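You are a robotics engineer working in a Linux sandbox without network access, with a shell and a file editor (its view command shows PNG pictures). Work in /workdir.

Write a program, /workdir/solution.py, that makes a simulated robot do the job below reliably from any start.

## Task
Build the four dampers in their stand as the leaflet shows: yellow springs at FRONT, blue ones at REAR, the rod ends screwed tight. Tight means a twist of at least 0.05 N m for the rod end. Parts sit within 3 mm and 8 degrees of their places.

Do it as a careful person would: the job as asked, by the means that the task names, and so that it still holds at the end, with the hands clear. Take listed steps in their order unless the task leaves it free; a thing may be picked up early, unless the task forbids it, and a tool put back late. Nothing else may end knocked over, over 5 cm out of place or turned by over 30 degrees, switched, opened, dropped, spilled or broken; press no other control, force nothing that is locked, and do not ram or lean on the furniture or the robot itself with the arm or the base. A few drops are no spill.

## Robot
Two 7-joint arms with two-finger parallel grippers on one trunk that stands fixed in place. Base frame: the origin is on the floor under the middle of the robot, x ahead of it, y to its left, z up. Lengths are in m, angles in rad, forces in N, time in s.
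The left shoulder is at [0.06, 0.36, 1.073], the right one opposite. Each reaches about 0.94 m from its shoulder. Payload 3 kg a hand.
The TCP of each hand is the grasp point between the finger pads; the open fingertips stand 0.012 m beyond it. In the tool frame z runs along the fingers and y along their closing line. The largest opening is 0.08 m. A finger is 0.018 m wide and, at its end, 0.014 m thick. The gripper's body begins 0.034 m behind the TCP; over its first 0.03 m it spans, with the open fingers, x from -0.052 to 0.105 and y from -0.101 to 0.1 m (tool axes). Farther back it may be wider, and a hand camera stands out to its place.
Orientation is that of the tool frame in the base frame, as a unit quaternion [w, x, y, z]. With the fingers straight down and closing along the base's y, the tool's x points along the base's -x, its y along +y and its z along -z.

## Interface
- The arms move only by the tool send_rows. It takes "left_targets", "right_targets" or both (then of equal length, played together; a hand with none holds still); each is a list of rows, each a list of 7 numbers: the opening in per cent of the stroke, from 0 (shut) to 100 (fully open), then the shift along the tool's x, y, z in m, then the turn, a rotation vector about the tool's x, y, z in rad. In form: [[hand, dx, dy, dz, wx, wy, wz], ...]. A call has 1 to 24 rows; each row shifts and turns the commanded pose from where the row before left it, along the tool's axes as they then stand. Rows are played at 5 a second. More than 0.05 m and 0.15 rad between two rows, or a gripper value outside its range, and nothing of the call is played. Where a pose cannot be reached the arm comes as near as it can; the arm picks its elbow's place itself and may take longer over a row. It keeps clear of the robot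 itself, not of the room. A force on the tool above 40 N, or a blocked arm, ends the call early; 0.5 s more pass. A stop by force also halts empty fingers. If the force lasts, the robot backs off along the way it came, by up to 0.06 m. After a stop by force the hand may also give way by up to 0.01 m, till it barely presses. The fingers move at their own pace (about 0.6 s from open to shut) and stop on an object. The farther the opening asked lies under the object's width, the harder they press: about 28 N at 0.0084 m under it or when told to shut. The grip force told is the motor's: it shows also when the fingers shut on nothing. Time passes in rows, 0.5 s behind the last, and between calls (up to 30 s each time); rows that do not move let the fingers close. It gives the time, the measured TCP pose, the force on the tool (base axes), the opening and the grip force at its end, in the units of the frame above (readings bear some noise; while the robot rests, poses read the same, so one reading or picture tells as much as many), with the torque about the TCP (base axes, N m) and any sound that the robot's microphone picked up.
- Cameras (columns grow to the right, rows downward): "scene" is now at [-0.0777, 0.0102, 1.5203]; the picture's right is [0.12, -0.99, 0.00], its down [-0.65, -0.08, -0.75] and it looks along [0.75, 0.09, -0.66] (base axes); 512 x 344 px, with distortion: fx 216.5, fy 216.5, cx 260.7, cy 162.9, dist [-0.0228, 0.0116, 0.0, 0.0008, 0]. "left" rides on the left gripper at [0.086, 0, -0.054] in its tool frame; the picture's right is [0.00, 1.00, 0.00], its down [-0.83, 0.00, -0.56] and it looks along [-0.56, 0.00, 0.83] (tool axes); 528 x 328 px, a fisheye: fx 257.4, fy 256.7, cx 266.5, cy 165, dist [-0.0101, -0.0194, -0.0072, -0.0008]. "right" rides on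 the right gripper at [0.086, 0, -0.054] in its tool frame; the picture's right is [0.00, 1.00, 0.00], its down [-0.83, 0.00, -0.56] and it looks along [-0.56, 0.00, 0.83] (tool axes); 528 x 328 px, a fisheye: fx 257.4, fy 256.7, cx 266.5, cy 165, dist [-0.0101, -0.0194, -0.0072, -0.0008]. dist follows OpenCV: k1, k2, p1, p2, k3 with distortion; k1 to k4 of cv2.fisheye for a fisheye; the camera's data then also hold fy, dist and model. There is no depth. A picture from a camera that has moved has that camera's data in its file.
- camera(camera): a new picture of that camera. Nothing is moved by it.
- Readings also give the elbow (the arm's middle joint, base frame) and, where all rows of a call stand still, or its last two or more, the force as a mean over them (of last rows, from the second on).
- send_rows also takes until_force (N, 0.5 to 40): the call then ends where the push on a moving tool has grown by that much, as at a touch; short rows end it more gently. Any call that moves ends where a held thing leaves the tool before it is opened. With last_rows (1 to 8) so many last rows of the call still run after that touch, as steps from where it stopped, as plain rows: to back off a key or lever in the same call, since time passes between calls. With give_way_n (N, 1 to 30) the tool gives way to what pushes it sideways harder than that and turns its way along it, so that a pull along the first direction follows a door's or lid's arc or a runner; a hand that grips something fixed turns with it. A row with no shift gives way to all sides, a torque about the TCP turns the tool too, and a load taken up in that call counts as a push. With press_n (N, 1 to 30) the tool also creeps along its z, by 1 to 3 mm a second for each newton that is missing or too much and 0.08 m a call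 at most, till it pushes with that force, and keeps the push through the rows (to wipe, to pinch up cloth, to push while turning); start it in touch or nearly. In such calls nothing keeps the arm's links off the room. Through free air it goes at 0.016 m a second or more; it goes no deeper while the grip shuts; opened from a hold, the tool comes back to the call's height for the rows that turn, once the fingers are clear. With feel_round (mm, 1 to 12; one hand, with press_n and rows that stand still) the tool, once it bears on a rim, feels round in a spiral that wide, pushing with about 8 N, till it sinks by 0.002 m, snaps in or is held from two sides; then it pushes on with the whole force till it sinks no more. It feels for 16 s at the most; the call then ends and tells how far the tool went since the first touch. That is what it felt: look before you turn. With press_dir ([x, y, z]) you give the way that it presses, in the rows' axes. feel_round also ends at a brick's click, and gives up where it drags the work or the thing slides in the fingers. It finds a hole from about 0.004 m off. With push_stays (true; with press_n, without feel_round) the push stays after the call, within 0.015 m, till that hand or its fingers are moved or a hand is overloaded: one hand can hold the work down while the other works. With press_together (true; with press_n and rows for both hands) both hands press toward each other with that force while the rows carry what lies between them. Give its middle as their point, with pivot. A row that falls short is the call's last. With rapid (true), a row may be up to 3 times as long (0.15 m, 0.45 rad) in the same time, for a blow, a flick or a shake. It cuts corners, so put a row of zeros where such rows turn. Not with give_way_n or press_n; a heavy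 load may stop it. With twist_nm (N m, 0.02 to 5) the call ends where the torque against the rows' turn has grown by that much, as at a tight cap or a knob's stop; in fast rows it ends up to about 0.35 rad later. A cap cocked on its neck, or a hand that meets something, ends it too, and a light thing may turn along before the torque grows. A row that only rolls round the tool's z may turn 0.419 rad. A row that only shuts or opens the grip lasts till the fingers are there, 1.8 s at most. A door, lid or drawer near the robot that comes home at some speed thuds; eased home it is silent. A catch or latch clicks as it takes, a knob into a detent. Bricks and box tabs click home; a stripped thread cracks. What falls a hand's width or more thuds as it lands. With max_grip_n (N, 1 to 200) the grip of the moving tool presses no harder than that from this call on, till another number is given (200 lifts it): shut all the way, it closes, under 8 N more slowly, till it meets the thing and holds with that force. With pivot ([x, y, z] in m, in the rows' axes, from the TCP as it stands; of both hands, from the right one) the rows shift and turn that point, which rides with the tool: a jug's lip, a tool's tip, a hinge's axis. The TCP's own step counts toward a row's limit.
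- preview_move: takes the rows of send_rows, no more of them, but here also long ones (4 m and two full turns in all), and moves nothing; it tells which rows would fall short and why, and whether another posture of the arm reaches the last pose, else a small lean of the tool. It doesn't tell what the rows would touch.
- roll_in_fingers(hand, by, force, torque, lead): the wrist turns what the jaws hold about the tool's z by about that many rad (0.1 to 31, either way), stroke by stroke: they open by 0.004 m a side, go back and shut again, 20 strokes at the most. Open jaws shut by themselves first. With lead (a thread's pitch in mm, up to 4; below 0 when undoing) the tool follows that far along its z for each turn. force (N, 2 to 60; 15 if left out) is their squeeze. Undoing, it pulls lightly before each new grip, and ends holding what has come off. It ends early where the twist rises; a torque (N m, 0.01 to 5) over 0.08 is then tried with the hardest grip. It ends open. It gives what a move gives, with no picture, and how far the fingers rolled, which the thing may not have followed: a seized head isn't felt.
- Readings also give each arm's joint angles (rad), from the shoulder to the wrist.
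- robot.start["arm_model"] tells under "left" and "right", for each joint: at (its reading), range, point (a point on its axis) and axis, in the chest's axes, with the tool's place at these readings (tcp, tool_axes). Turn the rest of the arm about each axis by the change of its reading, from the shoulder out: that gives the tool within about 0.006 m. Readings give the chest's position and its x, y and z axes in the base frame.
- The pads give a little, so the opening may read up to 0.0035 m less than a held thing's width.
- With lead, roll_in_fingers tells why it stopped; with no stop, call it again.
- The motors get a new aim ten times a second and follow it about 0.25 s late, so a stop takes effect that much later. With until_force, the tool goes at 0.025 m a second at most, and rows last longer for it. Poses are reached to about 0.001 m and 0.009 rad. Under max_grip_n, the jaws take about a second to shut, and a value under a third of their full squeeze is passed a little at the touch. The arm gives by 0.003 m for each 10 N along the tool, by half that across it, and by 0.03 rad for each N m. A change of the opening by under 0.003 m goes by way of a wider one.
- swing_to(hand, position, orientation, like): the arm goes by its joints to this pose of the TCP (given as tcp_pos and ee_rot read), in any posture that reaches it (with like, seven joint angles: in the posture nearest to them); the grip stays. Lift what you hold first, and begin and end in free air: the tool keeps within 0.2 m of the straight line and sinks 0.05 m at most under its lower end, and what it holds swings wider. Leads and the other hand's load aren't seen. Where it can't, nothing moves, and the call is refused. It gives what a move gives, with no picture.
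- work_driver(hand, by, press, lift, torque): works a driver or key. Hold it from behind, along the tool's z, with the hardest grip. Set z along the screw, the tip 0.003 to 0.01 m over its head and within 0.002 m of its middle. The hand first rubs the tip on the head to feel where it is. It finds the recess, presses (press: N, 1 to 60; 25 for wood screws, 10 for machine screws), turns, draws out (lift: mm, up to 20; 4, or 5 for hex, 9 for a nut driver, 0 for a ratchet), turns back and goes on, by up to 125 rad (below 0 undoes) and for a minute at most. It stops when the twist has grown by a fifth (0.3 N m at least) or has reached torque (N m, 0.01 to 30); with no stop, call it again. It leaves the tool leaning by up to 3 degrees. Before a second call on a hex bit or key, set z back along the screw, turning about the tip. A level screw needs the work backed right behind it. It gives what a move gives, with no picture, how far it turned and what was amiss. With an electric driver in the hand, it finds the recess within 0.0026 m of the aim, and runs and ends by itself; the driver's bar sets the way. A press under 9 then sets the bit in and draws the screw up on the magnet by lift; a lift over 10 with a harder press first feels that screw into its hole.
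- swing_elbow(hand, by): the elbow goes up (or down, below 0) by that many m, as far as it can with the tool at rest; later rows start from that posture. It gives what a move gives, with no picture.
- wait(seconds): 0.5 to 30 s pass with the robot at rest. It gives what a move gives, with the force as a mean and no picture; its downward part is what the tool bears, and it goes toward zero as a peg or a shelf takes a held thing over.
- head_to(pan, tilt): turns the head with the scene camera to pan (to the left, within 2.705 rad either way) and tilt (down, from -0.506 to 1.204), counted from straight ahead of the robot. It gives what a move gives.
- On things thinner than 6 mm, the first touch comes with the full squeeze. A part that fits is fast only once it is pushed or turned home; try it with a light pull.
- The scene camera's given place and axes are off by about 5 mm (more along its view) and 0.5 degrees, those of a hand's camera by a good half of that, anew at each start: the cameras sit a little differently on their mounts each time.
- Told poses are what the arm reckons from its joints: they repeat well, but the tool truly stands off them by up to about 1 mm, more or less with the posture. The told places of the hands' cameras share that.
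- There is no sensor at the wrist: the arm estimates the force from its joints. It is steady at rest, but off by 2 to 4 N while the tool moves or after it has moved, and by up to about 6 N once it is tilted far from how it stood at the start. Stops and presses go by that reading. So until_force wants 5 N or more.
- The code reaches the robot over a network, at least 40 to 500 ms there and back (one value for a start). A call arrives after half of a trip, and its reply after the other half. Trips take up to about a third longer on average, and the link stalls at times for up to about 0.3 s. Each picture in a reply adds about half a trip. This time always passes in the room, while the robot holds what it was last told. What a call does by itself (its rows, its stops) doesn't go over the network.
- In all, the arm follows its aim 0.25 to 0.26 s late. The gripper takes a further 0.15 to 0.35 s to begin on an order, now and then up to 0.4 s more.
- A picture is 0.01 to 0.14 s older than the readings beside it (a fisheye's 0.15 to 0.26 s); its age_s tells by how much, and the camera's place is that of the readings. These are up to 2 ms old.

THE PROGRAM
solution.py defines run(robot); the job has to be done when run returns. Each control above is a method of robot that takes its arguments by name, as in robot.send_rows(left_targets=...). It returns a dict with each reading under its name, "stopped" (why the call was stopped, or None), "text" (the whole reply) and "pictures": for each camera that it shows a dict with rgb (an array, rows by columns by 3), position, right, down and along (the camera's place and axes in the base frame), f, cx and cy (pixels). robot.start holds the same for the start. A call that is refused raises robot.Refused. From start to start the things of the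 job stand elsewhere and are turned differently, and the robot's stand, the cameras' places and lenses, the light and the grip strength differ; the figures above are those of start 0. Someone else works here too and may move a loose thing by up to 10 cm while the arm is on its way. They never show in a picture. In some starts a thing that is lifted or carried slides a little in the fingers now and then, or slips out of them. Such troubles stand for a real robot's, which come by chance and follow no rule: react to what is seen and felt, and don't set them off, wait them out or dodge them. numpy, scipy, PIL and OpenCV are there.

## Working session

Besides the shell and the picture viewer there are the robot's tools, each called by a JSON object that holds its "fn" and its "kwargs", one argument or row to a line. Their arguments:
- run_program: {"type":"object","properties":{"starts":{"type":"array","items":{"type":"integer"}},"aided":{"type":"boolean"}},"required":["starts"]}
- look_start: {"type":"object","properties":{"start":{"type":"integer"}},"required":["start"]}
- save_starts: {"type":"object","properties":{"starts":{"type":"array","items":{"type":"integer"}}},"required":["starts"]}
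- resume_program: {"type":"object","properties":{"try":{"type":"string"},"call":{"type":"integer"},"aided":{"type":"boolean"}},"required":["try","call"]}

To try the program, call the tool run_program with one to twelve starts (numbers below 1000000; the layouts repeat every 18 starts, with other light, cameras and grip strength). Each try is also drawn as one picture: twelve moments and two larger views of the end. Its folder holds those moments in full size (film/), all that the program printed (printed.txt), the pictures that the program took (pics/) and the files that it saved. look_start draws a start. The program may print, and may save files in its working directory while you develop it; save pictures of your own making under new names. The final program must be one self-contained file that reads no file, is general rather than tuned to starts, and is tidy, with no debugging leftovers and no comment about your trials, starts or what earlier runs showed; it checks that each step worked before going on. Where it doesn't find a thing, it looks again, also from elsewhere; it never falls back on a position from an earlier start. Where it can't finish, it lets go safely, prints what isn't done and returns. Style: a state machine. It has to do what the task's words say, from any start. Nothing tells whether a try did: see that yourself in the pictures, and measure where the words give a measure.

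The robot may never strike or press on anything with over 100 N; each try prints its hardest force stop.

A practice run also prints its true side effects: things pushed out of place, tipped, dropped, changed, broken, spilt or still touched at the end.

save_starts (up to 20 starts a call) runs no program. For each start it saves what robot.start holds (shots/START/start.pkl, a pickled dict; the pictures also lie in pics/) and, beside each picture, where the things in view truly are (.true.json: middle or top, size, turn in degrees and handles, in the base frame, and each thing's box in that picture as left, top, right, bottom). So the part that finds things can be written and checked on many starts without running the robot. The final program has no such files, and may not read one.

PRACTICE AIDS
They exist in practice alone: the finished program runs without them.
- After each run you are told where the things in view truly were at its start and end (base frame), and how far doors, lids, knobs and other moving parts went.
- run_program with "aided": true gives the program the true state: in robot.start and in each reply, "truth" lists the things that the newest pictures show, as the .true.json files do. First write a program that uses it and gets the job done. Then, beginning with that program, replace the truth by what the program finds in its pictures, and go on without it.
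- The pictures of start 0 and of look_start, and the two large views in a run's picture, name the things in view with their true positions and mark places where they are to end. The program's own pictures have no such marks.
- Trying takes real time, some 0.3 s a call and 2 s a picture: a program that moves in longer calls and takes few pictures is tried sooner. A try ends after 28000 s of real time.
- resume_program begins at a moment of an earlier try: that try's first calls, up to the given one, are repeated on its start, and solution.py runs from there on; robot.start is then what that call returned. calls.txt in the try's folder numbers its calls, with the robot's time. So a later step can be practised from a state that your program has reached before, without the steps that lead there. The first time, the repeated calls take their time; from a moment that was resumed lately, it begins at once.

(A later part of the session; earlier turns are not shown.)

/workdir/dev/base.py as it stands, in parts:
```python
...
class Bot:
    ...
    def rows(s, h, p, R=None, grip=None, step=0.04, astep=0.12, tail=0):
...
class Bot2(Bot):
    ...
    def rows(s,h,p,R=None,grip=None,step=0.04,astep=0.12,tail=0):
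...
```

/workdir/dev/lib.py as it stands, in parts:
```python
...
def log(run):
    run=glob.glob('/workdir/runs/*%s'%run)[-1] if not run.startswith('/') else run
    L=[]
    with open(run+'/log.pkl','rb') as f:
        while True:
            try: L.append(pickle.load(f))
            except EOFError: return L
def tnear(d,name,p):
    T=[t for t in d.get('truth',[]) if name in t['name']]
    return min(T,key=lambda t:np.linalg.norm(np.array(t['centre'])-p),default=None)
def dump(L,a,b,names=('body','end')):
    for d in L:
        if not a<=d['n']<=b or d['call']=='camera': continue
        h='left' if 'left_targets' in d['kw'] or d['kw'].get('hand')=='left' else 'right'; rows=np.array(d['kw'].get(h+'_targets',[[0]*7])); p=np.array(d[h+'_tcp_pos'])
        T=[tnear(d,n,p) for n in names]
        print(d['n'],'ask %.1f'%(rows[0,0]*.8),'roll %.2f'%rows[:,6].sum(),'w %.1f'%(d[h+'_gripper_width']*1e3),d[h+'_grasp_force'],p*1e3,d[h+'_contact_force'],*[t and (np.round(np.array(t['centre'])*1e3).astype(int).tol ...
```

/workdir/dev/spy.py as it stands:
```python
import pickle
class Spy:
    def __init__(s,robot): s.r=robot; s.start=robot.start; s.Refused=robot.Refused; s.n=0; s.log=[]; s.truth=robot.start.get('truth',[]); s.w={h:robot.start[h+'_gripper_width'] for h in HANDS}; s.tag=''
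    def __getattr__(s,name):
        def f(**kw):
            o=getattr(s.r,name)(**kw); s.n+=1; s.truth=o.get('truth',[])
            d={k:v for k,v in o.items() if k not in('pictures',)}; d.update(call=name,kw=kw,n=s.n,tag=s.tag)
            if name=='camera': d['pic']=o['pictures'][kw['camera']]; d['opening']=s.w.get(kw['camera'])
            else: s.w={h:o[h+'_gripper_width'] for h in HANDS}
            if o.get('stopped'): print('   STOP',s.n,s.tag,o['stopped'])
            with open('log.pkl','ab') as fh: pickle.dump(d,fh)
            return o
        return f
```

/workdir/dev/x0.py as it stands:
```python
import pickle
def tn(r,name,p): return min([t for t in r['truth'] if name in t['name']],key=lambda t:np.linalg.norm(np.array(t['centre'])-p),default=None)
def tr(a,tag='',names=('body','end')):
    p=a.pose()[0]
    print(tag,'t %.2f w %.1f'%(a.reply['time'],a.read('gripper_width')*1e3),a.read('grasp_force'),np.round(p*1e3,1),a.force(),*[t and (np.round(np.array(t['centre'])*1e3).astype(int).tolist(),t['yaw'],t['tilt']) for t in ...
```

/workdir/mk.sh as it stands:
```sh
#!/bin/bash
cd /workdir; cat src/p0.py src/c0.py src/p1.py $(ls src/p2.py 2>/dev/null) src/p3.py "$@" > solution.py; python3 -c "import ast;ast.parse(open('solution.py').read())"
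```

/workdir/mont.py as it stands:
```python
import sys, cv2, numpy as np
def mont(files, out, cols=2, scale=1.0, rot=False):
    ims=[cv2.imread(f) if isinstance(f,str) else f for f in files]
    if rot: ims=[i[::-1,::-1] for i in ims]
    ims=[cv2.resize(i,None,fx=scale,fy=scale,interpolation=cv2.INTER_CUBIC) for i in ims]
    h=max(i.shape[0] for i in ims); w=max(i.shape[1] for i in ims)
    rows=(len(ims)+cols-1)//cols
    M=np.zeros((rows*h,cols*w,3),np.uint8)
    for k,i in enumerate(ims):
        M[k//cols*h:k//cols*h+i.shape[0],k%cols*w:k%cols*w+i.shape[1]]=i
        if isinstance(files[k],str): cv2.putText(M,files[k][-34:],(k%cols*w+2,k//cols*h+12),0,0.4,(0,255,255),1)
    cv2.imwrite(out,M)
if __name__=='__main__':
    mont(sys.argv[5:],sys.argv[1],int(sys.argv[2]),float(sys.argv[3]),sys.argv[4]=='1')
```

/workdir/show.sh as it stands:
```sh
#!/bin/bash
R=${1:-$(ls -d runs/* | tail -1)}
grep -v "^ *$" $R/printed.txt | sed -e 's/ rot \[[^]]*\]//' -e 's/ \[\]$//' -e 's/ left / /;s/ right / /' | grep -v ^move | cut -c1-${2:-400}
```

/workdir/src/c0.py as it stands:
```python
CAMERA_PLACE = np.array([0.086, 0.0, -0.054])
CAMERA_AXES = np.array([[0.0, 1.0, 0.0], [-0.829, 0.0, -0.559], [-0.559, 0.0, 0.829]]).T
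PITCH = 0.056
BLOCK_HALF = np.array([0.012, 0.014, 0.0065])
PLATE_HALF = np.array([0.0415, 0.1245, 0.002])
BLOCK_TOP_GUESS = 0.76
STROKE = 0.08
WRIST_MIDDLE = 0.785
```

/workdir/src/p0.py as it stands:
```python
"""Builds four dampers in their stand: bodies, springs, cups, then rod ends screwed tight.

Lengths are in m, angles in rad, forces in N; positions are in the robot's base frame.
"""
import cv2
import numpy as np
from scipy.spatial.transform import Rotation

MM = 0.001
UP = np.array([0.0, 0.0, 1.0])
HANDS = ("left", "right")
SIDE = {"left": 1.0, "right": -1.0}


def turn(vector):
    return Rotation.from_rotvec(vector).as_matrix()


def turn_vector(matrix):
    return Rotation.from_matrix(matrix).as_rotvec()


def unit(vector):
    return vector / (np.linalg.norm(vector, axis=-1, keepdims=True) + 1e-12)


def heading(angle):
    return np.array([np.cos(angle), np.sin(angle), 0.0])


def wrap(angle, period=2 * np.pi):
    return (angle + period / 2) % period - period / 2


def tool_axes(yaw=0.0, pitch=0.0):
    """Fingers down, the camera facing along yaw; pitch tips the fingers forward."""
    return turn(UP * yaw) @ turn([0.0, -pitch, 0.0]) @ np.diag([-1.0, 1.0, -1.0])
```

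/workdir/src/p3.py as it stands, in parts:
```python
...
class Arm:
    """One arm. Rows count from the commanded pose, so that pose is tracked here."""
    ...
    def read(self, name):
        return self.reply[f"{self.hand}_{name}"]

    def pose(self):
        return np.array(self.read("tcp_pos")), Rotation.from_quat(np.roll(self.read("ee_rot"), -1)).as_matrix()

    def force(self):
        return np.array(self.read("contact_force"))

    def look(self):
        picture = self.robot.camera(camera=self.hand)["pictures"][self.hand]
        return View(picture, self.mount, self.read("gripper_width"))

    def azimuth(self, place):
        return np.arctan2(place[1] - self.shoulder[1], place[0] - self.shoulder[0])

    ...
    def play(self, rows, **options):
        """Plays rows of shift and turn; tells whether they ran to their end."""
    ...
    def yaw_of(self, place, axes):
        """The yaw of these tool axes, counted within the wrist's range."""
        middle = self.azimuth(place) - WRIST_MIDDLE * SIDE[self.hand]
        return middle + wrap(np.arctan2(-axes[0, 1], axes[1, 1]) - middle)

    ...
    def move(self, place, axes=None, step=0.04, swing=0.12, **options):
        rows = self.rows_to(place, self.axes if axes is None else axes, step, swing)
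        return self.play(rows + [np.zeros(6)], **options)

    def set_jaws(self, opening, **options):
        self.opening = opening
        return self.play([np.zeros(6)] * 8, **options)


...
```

```bash
cd /workdir && ./show.sh | sed 's/; the commanded.*//'
```

```text
   TILT 18 15
106:0,0 106:-1,0
tight 2 call 25 132 total 39.0 t 688.40 w 13.3 5.4 [764.7   6.7 864.9] [0.2 1.5 0.2] ([765, 7, 798], -98.0, 0) ([765, 7, 852], 147.0, 0) 
   STOP 136 screw 2 stopped in row 2 (left hand): the held thing the tool
  before t 698.00 w 20.1 0.1 [765.2   6.6 863.8] [ 0.9 -0.5 -0.4] ([765, 7, 797], -92.0, 0) ([765, 7, 852], 153.0, 0) 
   STOP 140 screw 2 the twist at the wrist rose to the torque asked for
  roll 0.05 t 710.00 w 15.4 0.0 [765.2   6.6 863.8] [ 2.1  0.4 -0.3] ([765, 7, 797], -95.0, 0) ([765, 7, 852], 144.0, 0) STOP
      ['fingers rolled: 0.209']
   STOP 143 screw 2 the twist at the wrist rose to the torque asked for
  roll 0.07 t 726.60 w 15.4 0.0 [765.5   6.9 864.3] [ 2.9  1.6 -1.1] ([765, 7, 797], -95.0, 0) ([765, 7, 852], 134.0, 0) STOP
      ['fingers rolled: 0.209']
   STOP 146 screw 2 the twist at the wrist rose to the torque asked for
  roll 0.10 t 743.00 w 15.6 0.1 [764.8   6.4 864.3] [ 1.3  0.  -0.7] ([765, 7, 797], -95.0, 0) ([765, 7, 852], 120.0, 0) STOP
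      ['fingers rolled: 0.209']
108:0,0 108:0,0 108:0,0 108:0,0 108:0,0 108:0,0 108:0,0 108:0,0 108:0,0 108:0,0 108:0,0 108:0,0 108:0,0 108:0,0
tight 1 call 154 254 total 39.0 t 934.80 w 13.3 5.5 [764.8  62.6 865.4] [ 1.7 -1.2  1. ] ([765, 63, 798], -97.0, 0) ([765, 63, 852], 152.0, 0) 
   STOP 258 screw 1 stopped in row 2 (left hand): the held thing the tool
  before t 944.60 w 19.6 0.1 [764.8  62.6 863.9] [ 1.1  0.1 -1.2] ([765, 63, 797], -89.0, 0) ([765, 63, 852], 160.0, 0) 
   STOP 262 screw 1 the twist at the wrist rose to the torque asked for
  roll 0.05 t 956.70 w 15.4 0.1 [764.3  61.8 864.4] [ 1.7 -0.4 -0.3] ([765, 62, 797], -94.0, 0) ([765, 62, 852], 147.0, 0) STOP
      ['fingers rolled: 0.209']
   STOP 265 screw 1 the twist at the wrist rose to the torque asked for
  roll 0.07 t 972.70 w 15.6 0.2 [764.7  62.3 864.1] [1.2 0.6 1.4] ([765, 63, 797], -95.0, 0) ([765, 63, 852], 136.0, 0) STOP
      ['fingers rolled: 0.209']
   STOP 268 screw 1 the twist at the wrist rose to the torque asked for
  roll 0.10 t 989.80 w 15.8 0.1 [764.6  63.4 864.1] [ 0.  -1.3  0.2] ([765, 63, 797], -95.0, 0) ([765, 63, 852], 120.0, 0) STOP
      ['fingers rolled: 0.209']
106:0,0 106:0,0 106:0,0 106:0,0 106:0,0 106:0,0 106:0,0 106:0,0 106:0,0 106:0,0 106:0,0 106:0,0 106:0,0
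tight 0 call 276 376 total 39.1 t 1181.50 w 13.5 5.5 [765.1 118.4 865.3] [0.6 0.8 0.1] ([765, 119, 798], -97.0, 0) ([765, 119, 852], 167.0, 0) 
   STOP 381 screw 0 stopped in row 2 (left hand): the held thing the tool
  before t 1192.20 w 20.3 0.0 [765.4 119.  864.1] [ 0.7  1.8 -0.5] ([765, 119, 797], -88.0, 0) ([765, 119, 852], 177.0, 0) 
   STOP 385 screw 0 the twist at the wrist rose to the torque asked for
  roll 0.05 t 1204.60 w 15.6 0.0 [765.4 119.1 864.3] [ 0.1  0.8 -0.5] ([765, 119, 797], -95.0, 0) ([765, 119, 852], 164.0, 0) STOP
      ['fingers rolled: 0.209']
   STOP 388 screw 0 the twist at the wrist rose to the torque asked for
  roll 0.07 t 1220.80 w 15.4 0.1 [765.3 118.7 864.4] [ 0.6  1.1 -0.4] ([765, 119, 797], -94.0, 0) ([765, 119, 852], 158.0, 0) STOP
      ['fingers rolled: 0.035']
   STOP 391 screw 0 the twist at the wrist rose to the torque asked for
  roll 0.10 t 1237.40 w 15.6 0.1 [765.5 117.5 864.4] [ 1.1  1.2 -0.4] ([765, 119, 797], -95.0, 0) ([765, 119, 852], 141.0, 0) STOP
      ['fingers rolled: 0.209']
106:0,0 106:0,0 106:0,0 104:0,0 104:0,0 106:0,0 106:0,0 106:0,0 106:0,0 106:0,0 106:0,0 106:0,0 106:0,0
```

```bash
cd /workdir && python3 - <<'E'
exec(open('dev/lib.py').read())
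L=log('028_start3')
dump(L,4,19,('body','end','cup'))
print([ (d['n'],d['time']) for d in L[10:19]])
L=log('026_start3')
dump(L,14,19,('body','end','cup'))
E
```

```text
4 ask 22.0 roll 0.00 w 21.7 0.0 [764.9 -49.  893.8] [-1.1, 1.9, -0.3] ([765, -49, 797], -90.0, 0) ([765, -49, 856], 177.0, 0) ([766, -49, 832], -108.0, 0) 
5 ask 22.0 roll 0.05 w 21.7 0.1 [764.9 -48.9 869. ] [-0.4, 0.7, -0.6] ([765, -49, 797], -90.0, 0) ([765, -49, 856], 177.0, 0) ([766, -49, 832], -108.0, 0) 
6 ask 11.0 roll 0.00 w 10.6 0.0 [764.9 -49.  868.9] [-0.3, 0.9, -0.3] ([765, -49, 797], -90.0, 0) ([765, -49, 856], 177.0, 0) ([766, -49, 832], -108.0, 0) 
7 ask 11.0 roll 1.15 w 11.0 1.1 [764.6 -49.4 868.9] [0.0, 0.3, -1.6] ([765, -49, 798], -95.0, 0) ([765, -49, 856], 132.0, 0) ([765, -49, 833], -114.0, 0) 
8 ask 11.0 roll 0.25 w 11.0 0.3 [764.8 -48.9 869. ] [-2.6, 0.7, 0.4] ([765, -49, 798], -96.0, 0) ([765, -49, 856], 118.0, 0) ([765, -48, 833], -114.0, 0) 
9 ask 11.0 roll -0.30 w 10.6 0.1 [764.6 -48.8 869. ] [0.0, 1.1, 0.0] ([765, -49, 797], -95.0, 0) ([765, -49, 856], 119.0, 0) ([765, -49, 832], -114.0, 0) 
10 ask 20.0 roll 0.00 w 19.8 0.2 [764.6 -48.7 869.1] [0.3, 0.4, -0.5] ([765, -49, 797], -95.0, 0) ([765, -49, 856], 119.0, 0) ([765, -49, 832], -114.0, 0) 
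11 ask 20.0 roll -3.14 w 19.8 0.0 [764.6 -48.6 868.8] [-1.6, 0.4, -2.2] ([765, -49, 797], -95.0, 0) ([765, -49, 856], 119.0, 0) ([765, -49, 832], -114.0, 0) 
12 ask 20.0 roll 0.00 w 19.8 0.2 [765.4 -48.9 868. ] [-1.8, 0.0, -1.1] ([765, -49, 797], -95.0, 0) ([765, -49, 856], 119.0, 0) ([765, -49, 832], -114.0, 0) 
13 ask 11.0 roll 0.00 w 10.6 0.1 [765.4 -48.9 868.1] [-2.2, 0.3, -1.0] ([765, -49, 798], -95.0, 0) ([765, -49, 856], 119.0, 0) ([766, -49, 833], -114.0, 0) 
14 ask 11.0 roll 1.15 w 11.0 0.6 [765.  -49.1 868. ] [-0.4, 0.4, -0.3] ([765, -49, 798], -96.0, 0) ([765, -49, 856], 69.0, 0) ([765, -49, 833], -114.0, 0) 
15 ask 11.0 roll 1.15 w 11.2 0.8 [764.9 -48.9 867.9] [-0.5, 0.6, 0.2] ([765, -49, 798], -95.0, 1) ([764, -48, 856], 3.0, 1) ([765, -48, 833], -114.0, 1) 
16 ask 11.0 roll 1.14 w 11.2 0.7 [765.  -49.1 868. ] [-0.2, -0.4, -1.3] ([765, -49, 798], -96.0, 1) ([765, -48, 855], -63.0, 1) ([765, -48, 833], -114.0, 1) 
17 ask 11.0 roll -0.30 w 10.6 0.3 [765.4 -49.4 868.6] [-0.7, -1.1, 0.0] ([765, -49, 798], -95.0, 0) ([764, -49, 855], -62.0, 0) ([765, -49, 833], -114.0, 0) 
18 ask 20.0 roll 0.00 w 19.8 0.1 [765.1 -49.1 868.7] [-0.9, -1.3, -1.1] ([767, -60, 799], -90.0, 15) ([771, -75, 855], -57.0, 15) ([769, -70, 833], -143.0, 15) 
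19 ask 20.0 roll 0.00 w 19.8 0.0 [765.3 -49.1 893.7] [-2.2, 1.2, -2.0] ([767, -60, 799], -90.0, 15) ([771, -75, 855], -57.0, 15) ([769, -70, 833], -143.0, 15) 
[(11, 464.2), (12, 465.2), (13, 467.7), (14, 469.1), (15, 470.7), (16, 472.2), (17, 473.5), (18, 476.2), (19, 477.8)]
14 ask 11.0 roll 1.15 w 11.0 0.6 [765.2 -48.9 868.3] [-0.8, 0.2, 0.4] ([765, -49, 798], -95.0, 0) ([764, -49, 856], 68.0, 0) ([765, -49, 833], -113.0, 0) 
15 ask 11.0 roll 1.15 w 11.0 0.8 [764.8 -48.9 868.4] [-0.7, 1.3, -1.4] ([764, -49, 798], -95.0, 1) ([764, -48, 856], 3.0, 1) ([764, -48, 833], -113.0, 1) 
16 ask 11.0 roll 1.14 w 11.0 0.3 [765.1 -49.4 868.3] [-1.8, 0.5, -1.0] ([765, -49, 798], -96.0, 1) ([765, -48, 855], -62.0, 1) ([765, -48, 833], -113.0, 1) 
17 ask 11.0 roll -0.30 w 10.6 0.1 [764.9 -49.2 868.6] [-0.4, 0.1, -0.5] ([765, -49, 798], -95.0, 1) ([764, -49, 855], -62.0, 1) ([765, -49, 833], -113.0, 1) 
18 ask 20.0 roll 0.00 w 19.8 0.1 [764.9 -49.2 868.7] [-0.6, -0.2, -0.2] ([765, -49, 797], -95.0, 0) ([765, -49, 855], -62.0, 0) ([765, -49, 832], -113.0, 0) 
19 ask 20.0 roll -3.14 w 19.8 0.0 [765.2 -48.9 868. ] [-0.4, 0.2, -1.4] ([765, -49, 797], -95.0, 0) ([765, -49, 855], -62.0, 0) ([765, -49, 832], -113.0, 0) 
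```

```bash
cd /workdir && python3 - <<'E'
exec(open('dev/lib.py').read())
for r in ('026_start3','028_start3'):
  L=log(r); o=[]
  for d in L:
    if d['call']!='send_rows': continue
    h='left' if 'left_targets' in d['kw'] else 'right'; rows=np.array(d['kw'][h+'_targets']); p=np.array(d[h+'_tcp_pos'])
    if np.abs(rows[:,1:]).sum()==0 and rows[0,0]<15:
        o.append('%.1f:%d'%(d[h+'_gripper_width']*1e3,round(tnear(d,'body',p)['centre'][2]*1e3)%10))
  print(*o)
E
which ffmpeg; python3 -c "import mujoco" 2>&1 | tail -1
```

```text
10.6:7 10.6:7 10.6:7 10.6:7 10.6:7 10.6:7 10.6:7 10.6:7 10.6:7 10.6:7 10.6:7 10.6:7 10.6:7 10.4:8 11.0:7 11.0:7 12.7:7 10.8:7 12.7:7 10.6:7 10.6:7 10.6:7 12.5:7 10.6:7 10.6:7 12.7:7 12.7:7 11.2:7 12.5:7 10.6:7 10.6:8 12.5:7 12.9:7 10.8:7 10.6:7 10.8:7 12.9:7 10.6:7 10.6:7 10.6:7 11.2:7 10.6:7 10.6:7 12.5:7
10.6:7 10.6:8 10.8:8 10.8:7 10.8:7 10.8:7 10.8:7 10.8:7 10.8:7 10.8:7 10.8:7 10.8:7 10.8:7 10.8:7 10.8:7 10.8:7 10.6:8 10.6:7 10.6:7 10.6:7 10.6:7 10.6:7 10.6:7 10.6:7 10.6:7 10.6:7 10.6:7 10.6:7 10.6:7 10.6:7 10.6:7 10.6:7 10.4:7 10.4:7 10.6:7 10.6:7 10.6:7 10.6:7 10.6:7 10.6:7 10.6:7 10.6:7which: no ffmpeg in (/usr/local/sbin:/usr/local/bin:/usr/sbin:/usr/bin:/sbin:/bin)
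```

```bash
cd /workdir && cat > dev/x3.py <<'E'
def erect(robot,a,base):
    a.opening=0.022; a.move(base+UP*0.15); a.move(base+UP*0.15,tool_axes(0)); a.look(); a.play([np.zeros(6)])
    e=np.array(tn(a.reply,'end',base+UP*0.09)['centre']); b=np.array(tn(a.reply,'body',base)['centre']); ax=unit(e-b)
    if ax[2]<0.9: print('  toppled'); return False
    R=turn(unit(np.cross(UP,ax))*np.arccos(ax[2]))@tool_axes(np.pi/2*SIDE[a.hand]*-1 if abs(ax[1])>abs(ax[0]) else 0)
    g=e+ax*0.009
    a.move(g+ax*0.03,R); a.move(g,step=0.005); a.set_jaws(0.007); tr(a,'  gripped')
    a.move(np.r_[base[:2],0.7975]+UP*(np.linalg.norm(g-b)+0.0005),tool_axes(a.yaw_of(g,R)),step=0.002); tr(a,'  erect')
    a.set_jaws(0.022); tr(a,'  let go')
    return tn(a.reply,'body',base)['tilt']<3
def run(robot):
    robot=Spy(robot); a=Arm(robot,'right'); rng=np.random.default_rng(0); ks=[3,2,1]; res={}
    def setup():
        base=np.array([0.765,0.0347+(1.5-ks[0])*PITCH,0.7605]); a.opening=0.02
        a.move(np.r_[a.aim[:2],0.91]); a.move(base+UP*0.15,tool_axes(0)); a.look(); a.play([np.zeros(6)]); return base
    base=setup()
    for i in range(150):
        tip=(9,13,16)[i%3]; e=tn(a.reply,'end',base+UP*0.09); y=wrap(np.radians(e['yaw']),np.pi)
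        off=np.r_[rng.uniform(-1.2,1.2,2),0]*MM
        a.move(np.r_[base[:2],e['centre'][2]-0.013+(tip+12)*MM]+off,tool_axes(y),step=0.006); a.set_jaws(0.011)
        s=1 if y>-1 else -1
        a.play([[0,0,0,0,0,0.15*s]]*3+[[0,0,0,0,0,0]]+[[0,0,0,0,0,-0.1*s]]*3); touch=tn(a.reply,'body',base)['centre'][2]>0.7975
        a.set_jaws(0.02); t=tn(a.reply,'body',base)['tilt']; res.setdefault(tip,[]).append('F' if t>3 else 't' if touch else '.')
        if t>3:
            tr(a,'flick %d tip %d touch %d'%(robot.n,tip,touch))
            if not erect(robot,a,base):
                ks.pop(0)
                if not ks: break
            base=setup()
    for k in res: print(k,''.join(res[k]))
    print(' '*3000)
E
./mk.sh dev/spy.py dev/x0.py dev/x3.py; grep -n " 5[0-9][0-9]\.[0-9] s" runs/026_start3/calls.txt | sed -n '10,20p' | tr '\n' ' '; python3 - <<'E'
exec(open('/workdir/dev/lib.py').read())
L=log('026_start3'); dump(L,50,52)
E
```

```text
355:355 514.4 s send_rows 356:356 515.9 s send_rows 357:357 517.2 s send_rows 358:358 518.8 s send_rows 359:359 521.1 s send_rows 360:360 522.2 s send_rows 361:361 523.3 s send_rows 362:362 524.8 s send_rows 363:363 526.2 s send_rows 364:364 527.7 s send_rows 365:365 529.0 s send_rows 50 ask 20.0 roll 0.00 w 19.8 0.1 [764.8 -49.2 867.2] [-0.6, 0.3, -0.6] ([765, -49, 797], -95.0, 0) ([765, -49, 854], -62.0, 0) 
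51 ask 20.0 roll -3.14 w 19.8 0.1 [764.7 -48.6 867.1] [0.0, -0.2, -0.8] ([765, -49, 797], -95.0, 0) ([765, -49, 854], -62.0, 0) 
52 ask 20.0 roll 0.00 w 19.8 0.0 [764.7 -48.8 867. ] [-1.7, -0.7, -0.8] ([765, -49, 797], -95.0, 0) ([765, -49, 854], -62.0, 0) 
```

{"fn": "resume_program", "kwargs": {
  "try": "026_start3",
  "call": 359,
  "aided": true
}}

```text
start 3: the program ran to its end; ended at 1792 s after 604 calls; force stops 0; side effects: none; picture: runs/029_start3/film.png
truly, at the start (base frame, m): damper body middle [0.811, 0.395, 0.793], turned -107.0 degrees; damper spring middle [0.684, 0.266, 0.778], turned -86.0 degrees; spring cup middle [0.72, -0.173, 0.758], turned -108.0 degrees; damper body middle [0.798, 0.353, 0.793], turned -107.0 degrees; damper spring middle [0.69, 0.178, 0.778], turned -86.0 degrees; spring cup middle [0.707, -0.215, 0.758], turned -108.0 degrees; damper body middle [0.785, 0.311, 0.793], turned -107.0 degrees; damper spring middle [0.693, 0.134, 0.778], turned -86.0 degrees; spring cup middle [0.693, -0.257, 0.758], turned -108.0 degrees; damper body middle [0.771, 0.269, 0.793], turned -107.0 degrees; damper spring middle [0.687, 0.222, 0.778], turned -86.0 degrees; spring cup middle [0.679, -0.298, 0.758], turned -108.0 degrees; rod end middle [0.679, -0.159, 0.765], turned -108.0 degrees; rod end middle [0.665, -0.201, 0.765], turned -108.0 degrees; rod end middle [0.651, -0.243, 0.765], turned -108.0 degrees; rod end middle [0.637, -0.284, 0.765], turned -108.0 degrees
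truly, at the end (base frame, m): damper body middle [0.765, -0.05, 0.797], turned -89.0 degrees; damper spring middle [0.765, 0.062, 0.804], turned -51.0 degrees; spring cup middle [0.765, 0.118, 0.832], turned -98.0 degrees; damper body middle [0.765, 0.062, 0.797], turned -90.0 degrees; damper spring middle [0.765, 0.118, 0.804], turned -50.0 degrees; spring cup middle [0.765, 0.063, 0.832], turned -130.0 degrees; damper body middle [0.765, 0.118, 0.797], turned -90.0 degrees; damper spring middle [0.766, -0.05, 0.804], turned -99.0 degrees; spring cup middle [0.765, 0.006, 0.832], turned -129.0 degrees; damper body middle [0.765, 0.006, 0.797], turned -90.0 degrees; damper spring middle [0.765, 0.006, 0.804], turned -91.0 degrees; spring cup middle [0.765, -0.05, 0.832], turned -109.0 degrees; rod end middle [0.765, 0.118, 0.856], turned -160.0 degrees; rod end middle [0.765, 0.062, 0.856], turned 180.0 degrees; rod end middle [0.765, 0.006, 0.856], turned -180.0 degrees; rod end middle [0.765, -0.05, 0.854], turned -57.0 degrees
```

```bash
cd /workdir && ./show.sh | sed 's/; the commanded.*//' | head -60
```

```text
9 ......t.....tt.t.t....ttt..ttt...t.ttt...ttt.t....
13 tt.tt.t.........t...t......t....t...tt..t.....t.t.
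16 ..................................................
```

```bash
cd /workdir && python3 - <<'E'
exec(open('dev/lib.py').read())
for r in sorted(glob.glob('/workdir/runs/02[2-468]_*')):
  L=[d for d in log(r) if d['call']=='send_rows']; n=0; cnt={}
  for p,d in zip(L,L[1:]):
    h='left' if 'left_targets' in d['kw'] else 'right'; rows=np.array(d['kw'][h+'_targets']); P=np.array(d[h+'_tcp_pos'])
    if not d['tag'].startswith(('screw','release')): continue
    op=d[h+'_gripper_width']-p[h+'_gripper_width']>0.004
    if op: cnt[d['tag']]=cnt.get(d['tag'],0)+1; n+=d['tag'][0]=='s'
    b0,b1=tnear(p,'body',P),tnear(d,'body',P)
    if b0 and b0['tilt']<4 and (b1 is None or b1['tilt']>5 or np.linalg.norm(np.subtract(b0['centre'],b1['centre']))>0.005) and np.linalg.norm((b0['centre']-P)[:2])<0.005:
        R=Rotation.from_quat(np.roll(p[h+'_ee_rot'],-1)).as_matrix(); e=tnear(p,'end',P)
        v=np.subtract(b1['centre'],b0['centre'])
        print(r[-10:],d['n'],d['tag'],'open' if op else '----',cnt.get(d['tag']),'tool %.0f'%np.degrees(np.arctan2(-R[0,1],R[1,1])),'dir %.0f'%np.degrees(np.arctan2(v[1],v[0])),b1['tilt'],'w',p[h+'_gripper_width'],p[h+'_grasp_force'],np.array(p[h+'_tcp_pos'])*1e3,'body',b0['yaw'],b0['tilt'],'end',e and (e['centre'],e['yaw']),'dt %.1f'%(d['time']-p['time']))
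  print(r[-10:],'strokes',n)
E
```

```text
022_start1 strokes 0
022_start2 strokes 0
023_start3 strokes 19
023_start4 168 release spring 2 open 1 tool -0 dir 0 5 w 0.0235 12.8 [763.2   5.6 820.4] body -90.0 0 end ([0.623, -0.192, 0.765], -63.0) dt 1.4
023_start4 497 screw 1 open 5 tool -122 dir 74 18 w 0.0097 0.0 [764.3  62.2 866.1] body -95.0 1 end ([0.764, 0.062, 0.854], -109.0) dt 1.1
023_start4 strokes 37
023_start5 strokes 54
023_start6 237 release cup 3 open 1 tool 0 dir 180 13 w 0.024 18.3 [765.7 -49.3 842.1] body -90.0 0 end ([0.677, -0.184, 0.765], -116.0) dt 1.7
023_start6 377 screw 2 open 9 tool -126 dir 58 13 w 0.01 0.7 [766.3   7.1 864.8] body -95.0 1 end ([0.766, 0.008, 0.853], 70.0) dt 1.3
023_start6 strokes 24
023_start7 416 screw 1 open 5 tool -122 dir 73 16 w 0.0099 0.2 [765.8  63.3 866.6] body -95.0 1 end ([0.764, 0.061, 0.855], -107.0) dt 1.3
023_start7 442 screw 0 open 3 tool -118 dir -119 19 w 0.0104 0.7 [765.8 117.8 866.6] body -96.0 2 end ([0.764, 0.116, 0.855], -101.0) dt 1.3
023_start7 strokes 17
023_start8 443 screw 1 open 8 tool -122 dir -96 13 w 0.0099 0.5 [766.2  62.8 865.2] body -95.0 1 end ([0.767, 0.064, 0.853], 72.0) dt 1.3
023_start8 476 screw 0 open 4 tool -118 dir 45 9 w 0.0104 0.9 [766.2 118.9 866.5] body -95.0 1 end ([0.767, 0.12, 0.855], 79.0) dt 1.2
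023_start8 strokes 23
024_start1 534 screw 2 open 10 tool -119 dir 79 13 w 0.0093 0.2 [765.7   5.6 864. ] body -89.0 1 end ([0.765, 0.005, 0.853], 72.0) dt 1.5
024_start1 strokes 38
024_start2 strokes 31
024_start7 447 screw 2 open 2 tool -119 dir -100 17 w 0.0093 1.1 [764.9   6.8 867.9] body -89.0 2 end ([0.763, 0.004, 0.855], 72.0) dt 1.1
024_start7 472 screw 0 open 2 tool -111 dir 77 11 w 0.0093 0.5 [765.3 119.  867.5] body -89.0 1 end ([0.764, 0.117, 0.855], 80.0) dt 1.1
024_start7 strokes 12
024_start9 strokes 47
026_start3 strokes 44
028_start3 18 screw 3 open 2 tool -66 dir -80 15 w 0.0106 0.3 [765.4 -49.4 868.6] body -95.0 0 end ([0.764, -0.049, 0.855], -62.0) dt 2.7
028_start3 strokes 42
```

```bash
cd /workdir && cat > dev/x2.py <<'E'
def run(robot):
    robot=Spy(robot); A={h:Arm(robot,h) for h in HANDS}
    def park(a): a.move(np.array([0.5,0.45*SIDE[a.hand],1.0]),tool_axes(0,0.1))
    def roll(d): n=int(abs(d)/0.3)+1; a.play([[0,0,0,0,0,d/n]]*n)
    def twist(): w=min(a.read('gripper_width'),0.0144); return a.read('grasp_force')*(np.sqrt(0.0145**2-w*w)+0.2*w)
    for k in (3,2,1,0):
        h='right' if k==3 else 'left'; a=A[h]; robot.tag='screw %d'%k
        if k==2: park(A['right'])
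        top=np.array([0.765,0.0347+(1.5-k)*PITCH,0.872]); Y0=a.azimuth(top)+np.pi/2; total=0; a.opening=0.022; tight=False; ask=0.011
        top[:2]+=np.random.default_rng().uniform(-0.8,0.8,2)*MM; print(k,top)
        a.move(top+UP*0.06,tool_axes(0)); a.move(top+UP*0.025); a.look(); a.play([np.zeros(6)]); n0=robot.n
        t=tn(a.reply,'end',top)
        if t is None or np.linalg.norm(t['centre']-top)>0.025 or t['tilt']>5: print('skip',k); a.move(top+UP*0.06); continue
        eye=np.radians(t['yaw']); o=[]
        for stroke in range(22):
            y=Y0-(Y0-eye+0.01)%np.pi+0.01; P=top-UP*min(total*0.0007/2/np.pi,0.004); a.opening=0.02
            a.move(P+UP*0.014,tool_axes(y),swing=0.14); a.move(P,step=0.005); a.set_jaws(ask)
            w0=a.read('gripper_width'); back=0.3 if ask>0.01 else 0.15
            if not ask-0.0009<w0<ask+0.0008: print('   ODD',robot.n,a.read('gripper_width'),a.read('grasp_force'),a.force())
            lim=0.03 if ask>0.01 else 0.095; T=[]
            while y>Y0-np.pi-0.25 and twist()<lim:
                d=min(0.1 if ask<0.01 else 0.3 if twist()>0.018 else 0.87,y-(Y0-np.pi-0.3)); roll(d); y-=d; total+=d; T.append('%.1f/%.1f'%(a.read('gripper_width')*1e3,a.read('grasp_force')))
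            if twist()>=lim:
                tr(a,'lim %d call %d total %.1f'%(k,robot.n,total)); tight=ask<0.01; ask=0.0087; T.append('|')
            for j in range(10):
                if a.read('grasp_force')<1.5: break
                roll(-0.1); y+=0.1; T.append('%.1f/%.1f'%(a.read('gripper_width')*1e3,a.read('grasp_force')))
            roll(-back); y+=back; T.append('%.1f/%.1f'%(a.read('gripper_width')*1e3,a.read('grasp_force')))
            e=tn(a.reply,'end',top)
            if '|' in T: print('   ',*T,'off %.0f'%wrap(e['yaw']-np.degrees(a.yaw_of(a.aim,a.axes)),180))
            o.append((round(w0*1e4),*np.round((e['centre']-top)[:2]*1e3).astype(int).tolist())); a.move(a.aim+UP*0.014,step=0.004)
            t=tn(a.reply,'body',top)
            if t['tilt']>3 or t['centre'][2]>0.7985: print('   TILT',robot.n,t['tilt'],t['centre']); break
            if tight: break
            total-=0.3; eye=y
        else: tr(a,'NOT TIGHT')
        print(' '.join('%d:%d,%d'%x for x in o))
        if tight and k%2:
            a.set_jaws(0.02)
            for tq in (0.05,0.1):
                ye=np.radians(tn(a.reply,'end',top)['yaw']); y=a.azimuth(top)+wrap(ye-a.azimuth(top),np.pi); a.move(top+UP*0.01,tool_axes(y)); a.move(top-UP*0.009,step=0.005)
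                a.reply=robot.roll_in_fingers(hand=h,by=1.5,force=12,torque=tq,lead=0.7); a.aim,a.axes=a.pose(); tr(a,'  roll %.2f'%tq); a.set_jaws(0.02)
        a.move(top+UP*0.025,step=0.008); a.move(top+UP*0.06)
    park(A['left'])
    print(' '*3000)
E
./mk.sh dev/spy.py dev/x0.py dev/x2.py
```

```text
(no output)
```

{"fn": "resume_program", "kwargs": {
  "try": "023_start3",
  "call": 308,
  "aided": true
}}

```text
start 3: the program ran to its end; ended at 1338 s after 472 calls; force stops 0; side effects: none; picture: runs/030_start3/film.png
truly, at the start (base frame, m): damper body middle [0.811, 0.395, 0.793], turned -107.0 degrees; damper spring middle [0.684, 0.266, 0.778], turned -86.0 degrees; spring cup middle [0.72, -0.173, 0.758], turned -108.0 degrees; damper body middle [0.798, 0.353, 0.793], turned -107.0 degrees; damper spring middle [0.69, 0.178, 0.778], turned -86.0 degrees; spring cup middle [0.707, -0.215, 0.758], turned -108.0 degrees; damper body middle [0.785, 0.311, 0.793], turned -107.0 degrees; damper spring middle [0.693, 0.134, 0.778], turned -86.0 degrees; spring cup middle [0.693, -0.257, 0.758], turned -108.0 degrees; damper body middle [0.771, 0.269, 0.793], turned -107.0 degrees; damper spring middle [0.687, 0.222, 0.778], turned -86.0 degrees; spring cup middle [0.679, -0.298, 0.758], turned -108.0 degrees; rod end middle [0.679, -0.159, 0.765], turned -108.0 degrees; rod end middle [0.665, -0.201, 0.765], turned -108.0 degrees; rod end middle [0.651, -0.243, 0.765], turned -108.0 degrees; rod end middle [0.637, -0.284, 0.765], turned -108.0 degrees
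truly, at the end (base frame, m): damper body middle [0.765, -0.049, 0.797], turned -95.0 degrees; damper spring middle [0.77, 0.048, 0.805], turned -40.0 degrees; spring cup middle [0.765, 0.119, 0.832], turned -103.0 degrees; damper body middle [0.77, 0.05, 0.799], turned -91.0 degrees; damper spring middle [0.765, 0.119, 0.804], turned -54.0 degrees; spring cup middle [0.773, 0.04, 0.833], turned -133.0 degrees; damper body middle [0.765, 0.119, 0.797], turned -95.0 degrees; damper spring middle [0.766, -0.049, 0.804], turned -103.0 degrees; spring cup middle [0.765, 0.007, 0.832], turned -129.0 degrees; damper body middle [0.765, 0.007, 0.797], turned -88.0 degrees; damper spring middle [0.766, 0.007, 0.804], turned -72.0 degrees; spring cup middle [0.765, -0.049, 0.832], turned -118.0 degrees; rod end middle [0.765, 0.119, 0.852], turned 130.0 degrees; rod end middle [0.775, 0.034, 0.851], turned 131.0 degrees; rod end middle [0.765, 0.007, 0.856], turned 122.0 degrees; rod end middle [0.765, -0.049, 0.852], turned 115.0 degrees
```

```bash
cd /workdir && ./show.sh | sed 's/; the commanded.*//' | grep -v "twist at"
```

```text
3 [ 0.76507259 -0.04866558  0.872     ]
lim 3 call 117 total 38.6 t 669.50 w 12.5 3.5 [764.7 -48.7 867.6] [-0.3  1.5 -1.1] ([765, -49, 798], -97.0, 1) ([764, -48, 852], 163.0, 1) 
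   STOP 122 screw 3 stopped in row 1 (right hand): the held thing the tool
    11.0/0.2 11.2/0.6 12.0/2.3 12.5/3.5 | 12.5/3.7 12.3/3.3 12.0/2.5 11.2/0.8 10.8/0.0 off 19
   ODD 126 0.0095 0.1 [-0.8 -1.1 -0.9]
lim 3 call 133 total 39.0 t 689.40 w 7.2 8.8 [765.8 -49.1 868.1] [-0.4  0.9 -1.4] ([765, -49, 798], -98.0, 1) ([765, -48, 852], 131.0, 1) 
    9.5/0.0 9.5/0.4 9.3/0.0 9.5/0.1 9.3/0.0 9.3/0.1 7.2/8.8 | 9.1/0.0 9.1/0.1 off -7
106:0,0 106:0,0 106:0,0 106:0,0 106:0,0 106:0,0 106:0,0 106:0,0 106:0,0 106:0,0 106:0,0 106:0,0 106:0,1 95:0,0
  roll 0.05 t 710.90 w 15.4 0.1 [764.8 -48.6 863.1] [-1.6 -0.7 -0.7] ([765, -49, 797], -94.0, 0) ([765, -49, 852], 128.0, 0) STOP
  roll 0.10 t 735.00 w 15.6 0.1 [765.6 -49.1 862.7] [-1.   0.7  0.2] ([765, -49, 797], -95.0, 0) ([765, -49, 852], 115.0, 0) STOP
2 [0.76529    0.00619549 0.872     ]
lim 2 call 156 total 0.9 t 757.50 w 6.8 19.9 [765.    6.1 872.4] [ 2.4 -1.   0.2] ([765, 7, 798], -98.0, 0) ([766, 6, 856], 131.0, 0) 
    6.8/19.9 | 10.6/0.0 10.8/0.2 off -18
lim 2 call 170 total 1.4 t 775.60 w 6.7 8.6 [765.3   6.4 871.4] [ 0.8  0.3 -0.1] ([765, 7, 798], -87.0, 1) ([766, 7, 856], 108.0, 0) 
    9.3/0.0 9.5/0.8 8.9/0.0 8.9/0.0 9.1/0.0 9.1/0.0 9.1/0.0 6.7/8.6 | 9.5/0.0 9.5/0.1 off 0
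112:1,1 93:0,1
1 [0.76511553 0.06252062 0.872     ]
lim 1 call 293 total 38.6 t 1007.20 w 12.3 3.9 [764.9  62.1 867.9] [2.  0.7 1. ] ([765, 63, 798], -97.0, 0) ([765, 63, 852], 164.0, 0) 
   STOP 297 screw 1 stopped in row 1 (left hand): the held thing the tool
    11.0/1.0 11.8/2.7 12.3/3.9 | 12.2/3.0 12.0/3.2 11.4/2.1 10.6/0.0 10.4/0.1 off 0
lim 1 call 305 total 38.6 t 1022.80 w 7.0 8.1 [764.5  62.6 868. ] [-0.2 -0.7  0.2] ([765, 63, 798], -97.0, 0) ([765, 63, 852], 155.0, 0) 
    8.9/0.1 8.9/0.4 7.0/8.1 | 8.9/0.1 9.1/0.2 off -9
104:0,0 104:0,0 110:0,0 106:0,0 106:0,0 106:0,0 106:0,0 104:0,-1 104:0,0 104:0,0 104:0,0 104:0,0 104:0,0 89:0,0
  roll 0.05 t 1044.80 w 15.4 0.0 [765.   63.8 862.5] [ 2.6  0.2 -1. ] ([765, 63, 797], -94.0, 0) ([765, 63, 852], 150.0, 0) STOP
  roll 0.10 t 1066.20 w 15.6 0.2 [765.8  62.2 863.3] [0.3 1.2 0.3] ([770, 50, 799], -91.0, 18) ([775, 34, 851], 131.0, 18) STOP
0 [0.76494346 0.11848502 0.872     ]
lim 0 call 436 total 38.5 t 1294.80 w 12.5 3.4 [764.5 118.3 868.2] [ 0.   0.3 -1.2] ([765, 119, 798], -97.0, 0) ([765, 119, 852], -173.0, 0) 
   STOP 441 screw 0 stopped in row 2 (left hand): the held thing the tool
    11.4/0.8 12.5/3.4 | 12.5/3.1 12.3/2.8 12.2/2.3 11.4/0.9 10.8/0.1 off 13
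   ODD 445 0.0097 0.1 [ 0.4  0.3 -0.4]
lim 0 call 462 total 39.9 t 1324.40 w 12.3 9.6 [764.9 118.5 868.3] [ 1.1 -0.5  0. ] ([765, 119, 798], -99.0, 0) ([765, 119, 852], 134.0, 0) 
   STOP 466 screw 0 stopped in row 1 (left hand): the held thing the tool
    9.7/0.1 6.8/6.5 9.7/0.1 9.7/0.0 12.5/0.4 10.1/2.1 10.6/4.0 10.8/6.3 10.8/5.8 10.8/5.9 11.0/5.6 11.2/6.6 11.4/7.1 11.6/7.8 11.8/8.0 12.2/8.3 12.3/9.6 | 12.3/9.3 12.3/9.5 12.2/8.5 9.1/1.9 8.6/1.0 8.4/0.0 off -2
110:0,1 108:0,1 108:0,1 108:0,1 106:0,1 106:0,1 106:0,1 106:0,1 106:0,1 108:0,1 108:0,1 108:0,1 108:0,1 97:0,1
```

```bash
cd /workdir && cat >> dev/lib.py <<'E'
def dump2(L,a,b):
    for p,d in zip(L,L[1:]):
        if not a<=d['n']<=b or d['call']=='camera': continue
        h='left' if 'left_targets' in d['kw'] or d['kw'].get('hand')=='left' else 'right'; rows=np.array(d['kw'].get(h+'_targets',[[0]*7])); P=np.array(d[h+'_tcp_pos'])
        R=Rotation.from_quat(np.roll(d[h+'_ee_rot'],-1)).as_matrix(); y=np.degrees(np.arctan2(-R[0,1],R[1,1])); e,b_=tnear(d,'end',P),tnear(d,'body',P)
        print(d['n'],'dt %.1f ask %.1f'%(d['time']-p.get('time',0),rows[0,0]*.8),'roll %.2f'%rows[:,6].sum(),'w %.1f'%(d[h+'_gripper_width']*1e3),d[h+'_grasp_force'],'eye',e['yaw'],'off %.0f'%wrap(e['yaw']-y,180),'body',b_['yaw'],b_['tilt'],'tz',d[h+'_torque'][2],'STOP' if d['stopped'] else '')
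E
python3 - <<'E'
exec(open('dev/lib.py').read())
L=log('030_start3'); dump2(L,121,135); dump2(L,155,158); dump2(L,445,452)
E
```

```text
121 dt 0.9 ask 11.0 roll -0.10 w 11.2 0.8 eye 172.0 off 22 body -88.0 0 tz -0.04 
122 dt 0.9 ask 11.0 roll -0.30 w 10.8 0.0 eye 169.0 off 19 body -91.0 0 tz 0.07 STOP
123 dt 1.7 ask 11.0 roll 0.00 w 10.6 0.1 eye 168.0 off 18 body -91.0 0 tz 0.11 
124 dt 1.4 ask 20.0 roll -0.30 w 19.8 0.1 eye 168.0 off 1 body -91.0 0 tz -0.01 
125 dt 1.5 ask 20.0 roll 0.00 w 19.8 0.0 eye 168.0 off 1 body -91.0 0 tz 0.06 
126 dt 2.7 ask 8.7 roll 0.00 w 9.5 0.1 eye 168.0 off 1 body -91.0 0 tz 0.07 
127 dt 0.9 ask 8.7 roll 0.10 w 9.5 0.0 eye 168.0 off 6 body -91.0 0 tz 0.14 
128 dt 1.6 ask 8.7 roll 0.10 w 9.5 0.4 eye 155.0 off -1 body -86.0 0 tz 0.16 
129 dt 0.9 ask 8.7 roll 0.10 w 9.3 0.0 eye 155.0 off 5 body -86.0 0 tz 0.05 
130 dt 0.9 ask 8.7 roll 0.10 w 9.5 0.1 eye 155.0 off 11 body -86.0 1 tz -0.01 
131 dt 1.4 ask 8.7 roll 0.10 w 9.3 0.0 eye 139.0 off 0 body -93.0 0 tz 0.05 
132 dt 0.8 ask 8.7 roll 0.10 w 9.3 0.1 eye 139.0 off 6 body -93.0 0 tz 0.07 
133 dt 1.7 ask 8.7 roll 0.10 w 7.2 8.8 eye 131.0 off 4 body -98.0 1 tz 0.1 
134 dt 1.4 ask 8.7 roll -0.10 w 9.1 0.0 eye 134.0 off 1 body -94.0 0 tz 0.07 
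135 dt 0.9 ask 8.7 roll -0.15 w 9.1 0.1 eye 134.0 off -7 body -94.0 0 tz 0.07 
155 dt 2.7 ask 11.0 roll 0.00 w 11.2 0.0 eye -180.0 off -0 body -90.0 0 tz 0.1 
156 dt 1.8 ask 11.0 roll 0.87 w 6.8 19.9 eye 131.0 off 1 body -98.0 0 tz 0.09 
157 dt 1.4 ask 11.0 roll -0.10 w 10.6 0.0 eye 131.0 off -5 body -95.0 0 tz -0.02 
158 dt 1.1 ask 11.0 roll -0.30 w 10.8 0.2 eye 135.0 off -18 body -91.0 0 tz 0.15 
445 dt 2.8 ask 8.7 roll 0.00 w 9.7 0.1 eye -161.0 off 8 body -85.0 0 tz -0.04 
446 dt 0.9 ask 8.7 roll 0.10 w 9.7 0.1 eye -161.0 off 13 body -85.0 0 tz 0.04 
447 dt 1.5 ask 8.7 roll 0.10 w 6.8 6.5 eye 180.0 off -0 body -94.0 0 tz 0.15 
448 dt 1.3 ask 8.7 roll 0.10 w 9.7 0.1 eye 180.0 off 6 body -94.0 0 tz -0.05 
449 dt 0.9 ask 8.7 roll 0.10 w 9.7 0.0 eye 180.0 off 11 body -94.0 0 tz -0.01 
450 dt 1.6 ask 8.7 roll 0.10 w 12.5 0.4 eye 177.0 off 14 body -95.0 0 tz 0.07 
451 dt 1.4 ask 8.7 roll 0.10 w 10.1 2.1 eye 175.0 off 18 body -97.0 0 tz 0.09 
452 dt 0.9 ask 8.7 roll 0.10 w 10.6 4.0 eye 174.0 off 22 body -97.0 0 tz 0.08 
```

```bash
cd /workdir && cat > dev/x3.py <<'E'
def run(robot):
    robot=Spy(robot); a=Arm(robot,'right')
    def w(): return '%.1f/%.1f'%(a.read('gripper_width')*1e3,a.read('grasp_force'))
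    for ask in (8.5,9,9.5,10,11):
        o=[]
        for k in range(8): a.set_jaws(0.02); a.set_jaws(ask*MM); o.append(w().split('/')[0])
        print(ask,*o)
    for d in (0.2,0.4,0.8,1.5):
        for rep in range(2):
            a.set_jaws(0.02); a.set_jaws(0.009); o=[w()]
            for j in range(3):
                a.opening+=d*MM; t=a.reply['time']; a.play([np.zeros(6)]); o.append('[dt %.1f'%(a.reply['time']-t)); o.append(w()); a.play([np.zeros(6)]*8); o.append(w()+']')
            print('step',d,*o)
    top=np.array([0.765,0.0347-1.5*PITCH,0.872]); a.opening=0.02; a.move(top+UP*0.06,tool_axes(0)); a.move(top+UP*0.025); a.look(); a.play([np.zeros(6)])
    for k in range(20):
        ask=(9,10)[k%2]; a.opening=0.02
        e=tn(a.reply,'end',top); y=wrap(np.radians(e['yaw'])-0.8,np.pi)+0.8; top[2]=e['centre'][2]+0.016
        a.move(top+UP*0.014,tool_axes(y)); a.move(top,step=0.005); a.set_jaws(ask*MM); o=[w()]
        if k>=10: a.set_jaws(a.read('gripper_width')+0.0005); o.append('ask %.1f'%(a.opening*1e3)); o.append(w())
        for j in range(3): t=a.reply['time']; a.play([[0,0,0,0,0,0.2]]*2); o.append(w()+('*' if a.reply['time']-t>1.35 else ''))
        a.play([[0,0,0,0,0,-0.2]]); a.move(top+UP*0.014,step=0.005); print(ask,*o)
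    print(' '*3000)
E
./mk.sh dev/spy.py dev/x0.py dev/x3.py
```

```text
(no output)
```

{"fn": "resume_program", "kwargs": {
  "try": "023_start3",
  "call": 308,
  "aided": true
}}

```text
start 3: the program ran to its end; ended at 1065 s after 324 calls; force stops 0; side effects: none; picture: runs/031_start3/film.png
truly, at the start (base frame, m): damper body middle [0.811, 0.395, 0.793], turned -107.0 degrees; damper spring middle [0.684, 0.266, 0.778], turned -86.0 degrees; spring cup middle [0.72, -0.173, 0.758], turned -108.0 degrees; damper body middle [0.798, 0.353, 0.793], turned -107.0 degrees; damper spring middle [0.69, 0.178, 0.778], turned -86.0 degrees; spring cup middle [0.707, -0.215, 0.758], turned -108.0 degrees; damper body middle [0.785, 0.311, 0.793], turned -107.0 degrees; damper spring middle [0.693, 0.134, 0.778], turned -86.0 degrees; spring cup middle [0.693, -0.257, 0.758], turned -108.0 degrees; damper body middle [0.771, 0.269, 0.793], turned -107.0 degrees; damper spring middle [0.687, 0.222, 0.778], turned -86.0 degrees; spring cup middle [0.679, -0.298, 0.758], turned -108.0 degrees; rod end middle [0.679, -0.159, 0.765], turned -108.0 degrees; rod end middle [0.665, -0.201, 0.765], turned -108.0 degrees; rod end middle [0.651, -0.243, 0.765], turned -108.0 degrees; rod end middle [0.637, -0.284, 0.765], turned -108.0 degrees
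truly, at the end (base frame, m): damper body middle [0.765, -0.049, 0.797], turned -95.0 degrees; damper spring middle [0.765, 0.062, 0.804], turned -51.0 degrees; spring cup middle [0.765, 0.118, 0.832], turned -98.0 degrees; damper body middle [0.765, 0.062, 0.797], turned -90.0 degrees; damper spring middle [0.765, 0.118, 0.804], turned -50.0 degrees; spring cup middle [0.765, 0.063, 0.832], turned -130.0 degrees; damper body middle [0.765, 0.118, 0.797], turned -90.0 degrees; damper spring middle [0.766, -0.049, 0.804], turned -109.0 degrees; spring cup middle [0.765, 0.006, 0.832], turned -129.0 degrees; damper body middle [0.765, 0.006, 0.797], turned -90.0 degrees; damper spring middle [0.765, 0.006, 0.804], turned -91.0 degrees; spring cup middle [0.765, -0.049, 0.832], turned -119.0 degrees; rod end middle [0.765, 0.118, 0.856], turned -160.0 degrees; rod end middle [0.765, 0.062, 0.856], turned 180.0 degrees; rod end middle [0.765, 0.006, 0.856], turned -180.0 degrees; rod end middle [0.765, -0.049, 0.854], turned 177.0 degrees
```

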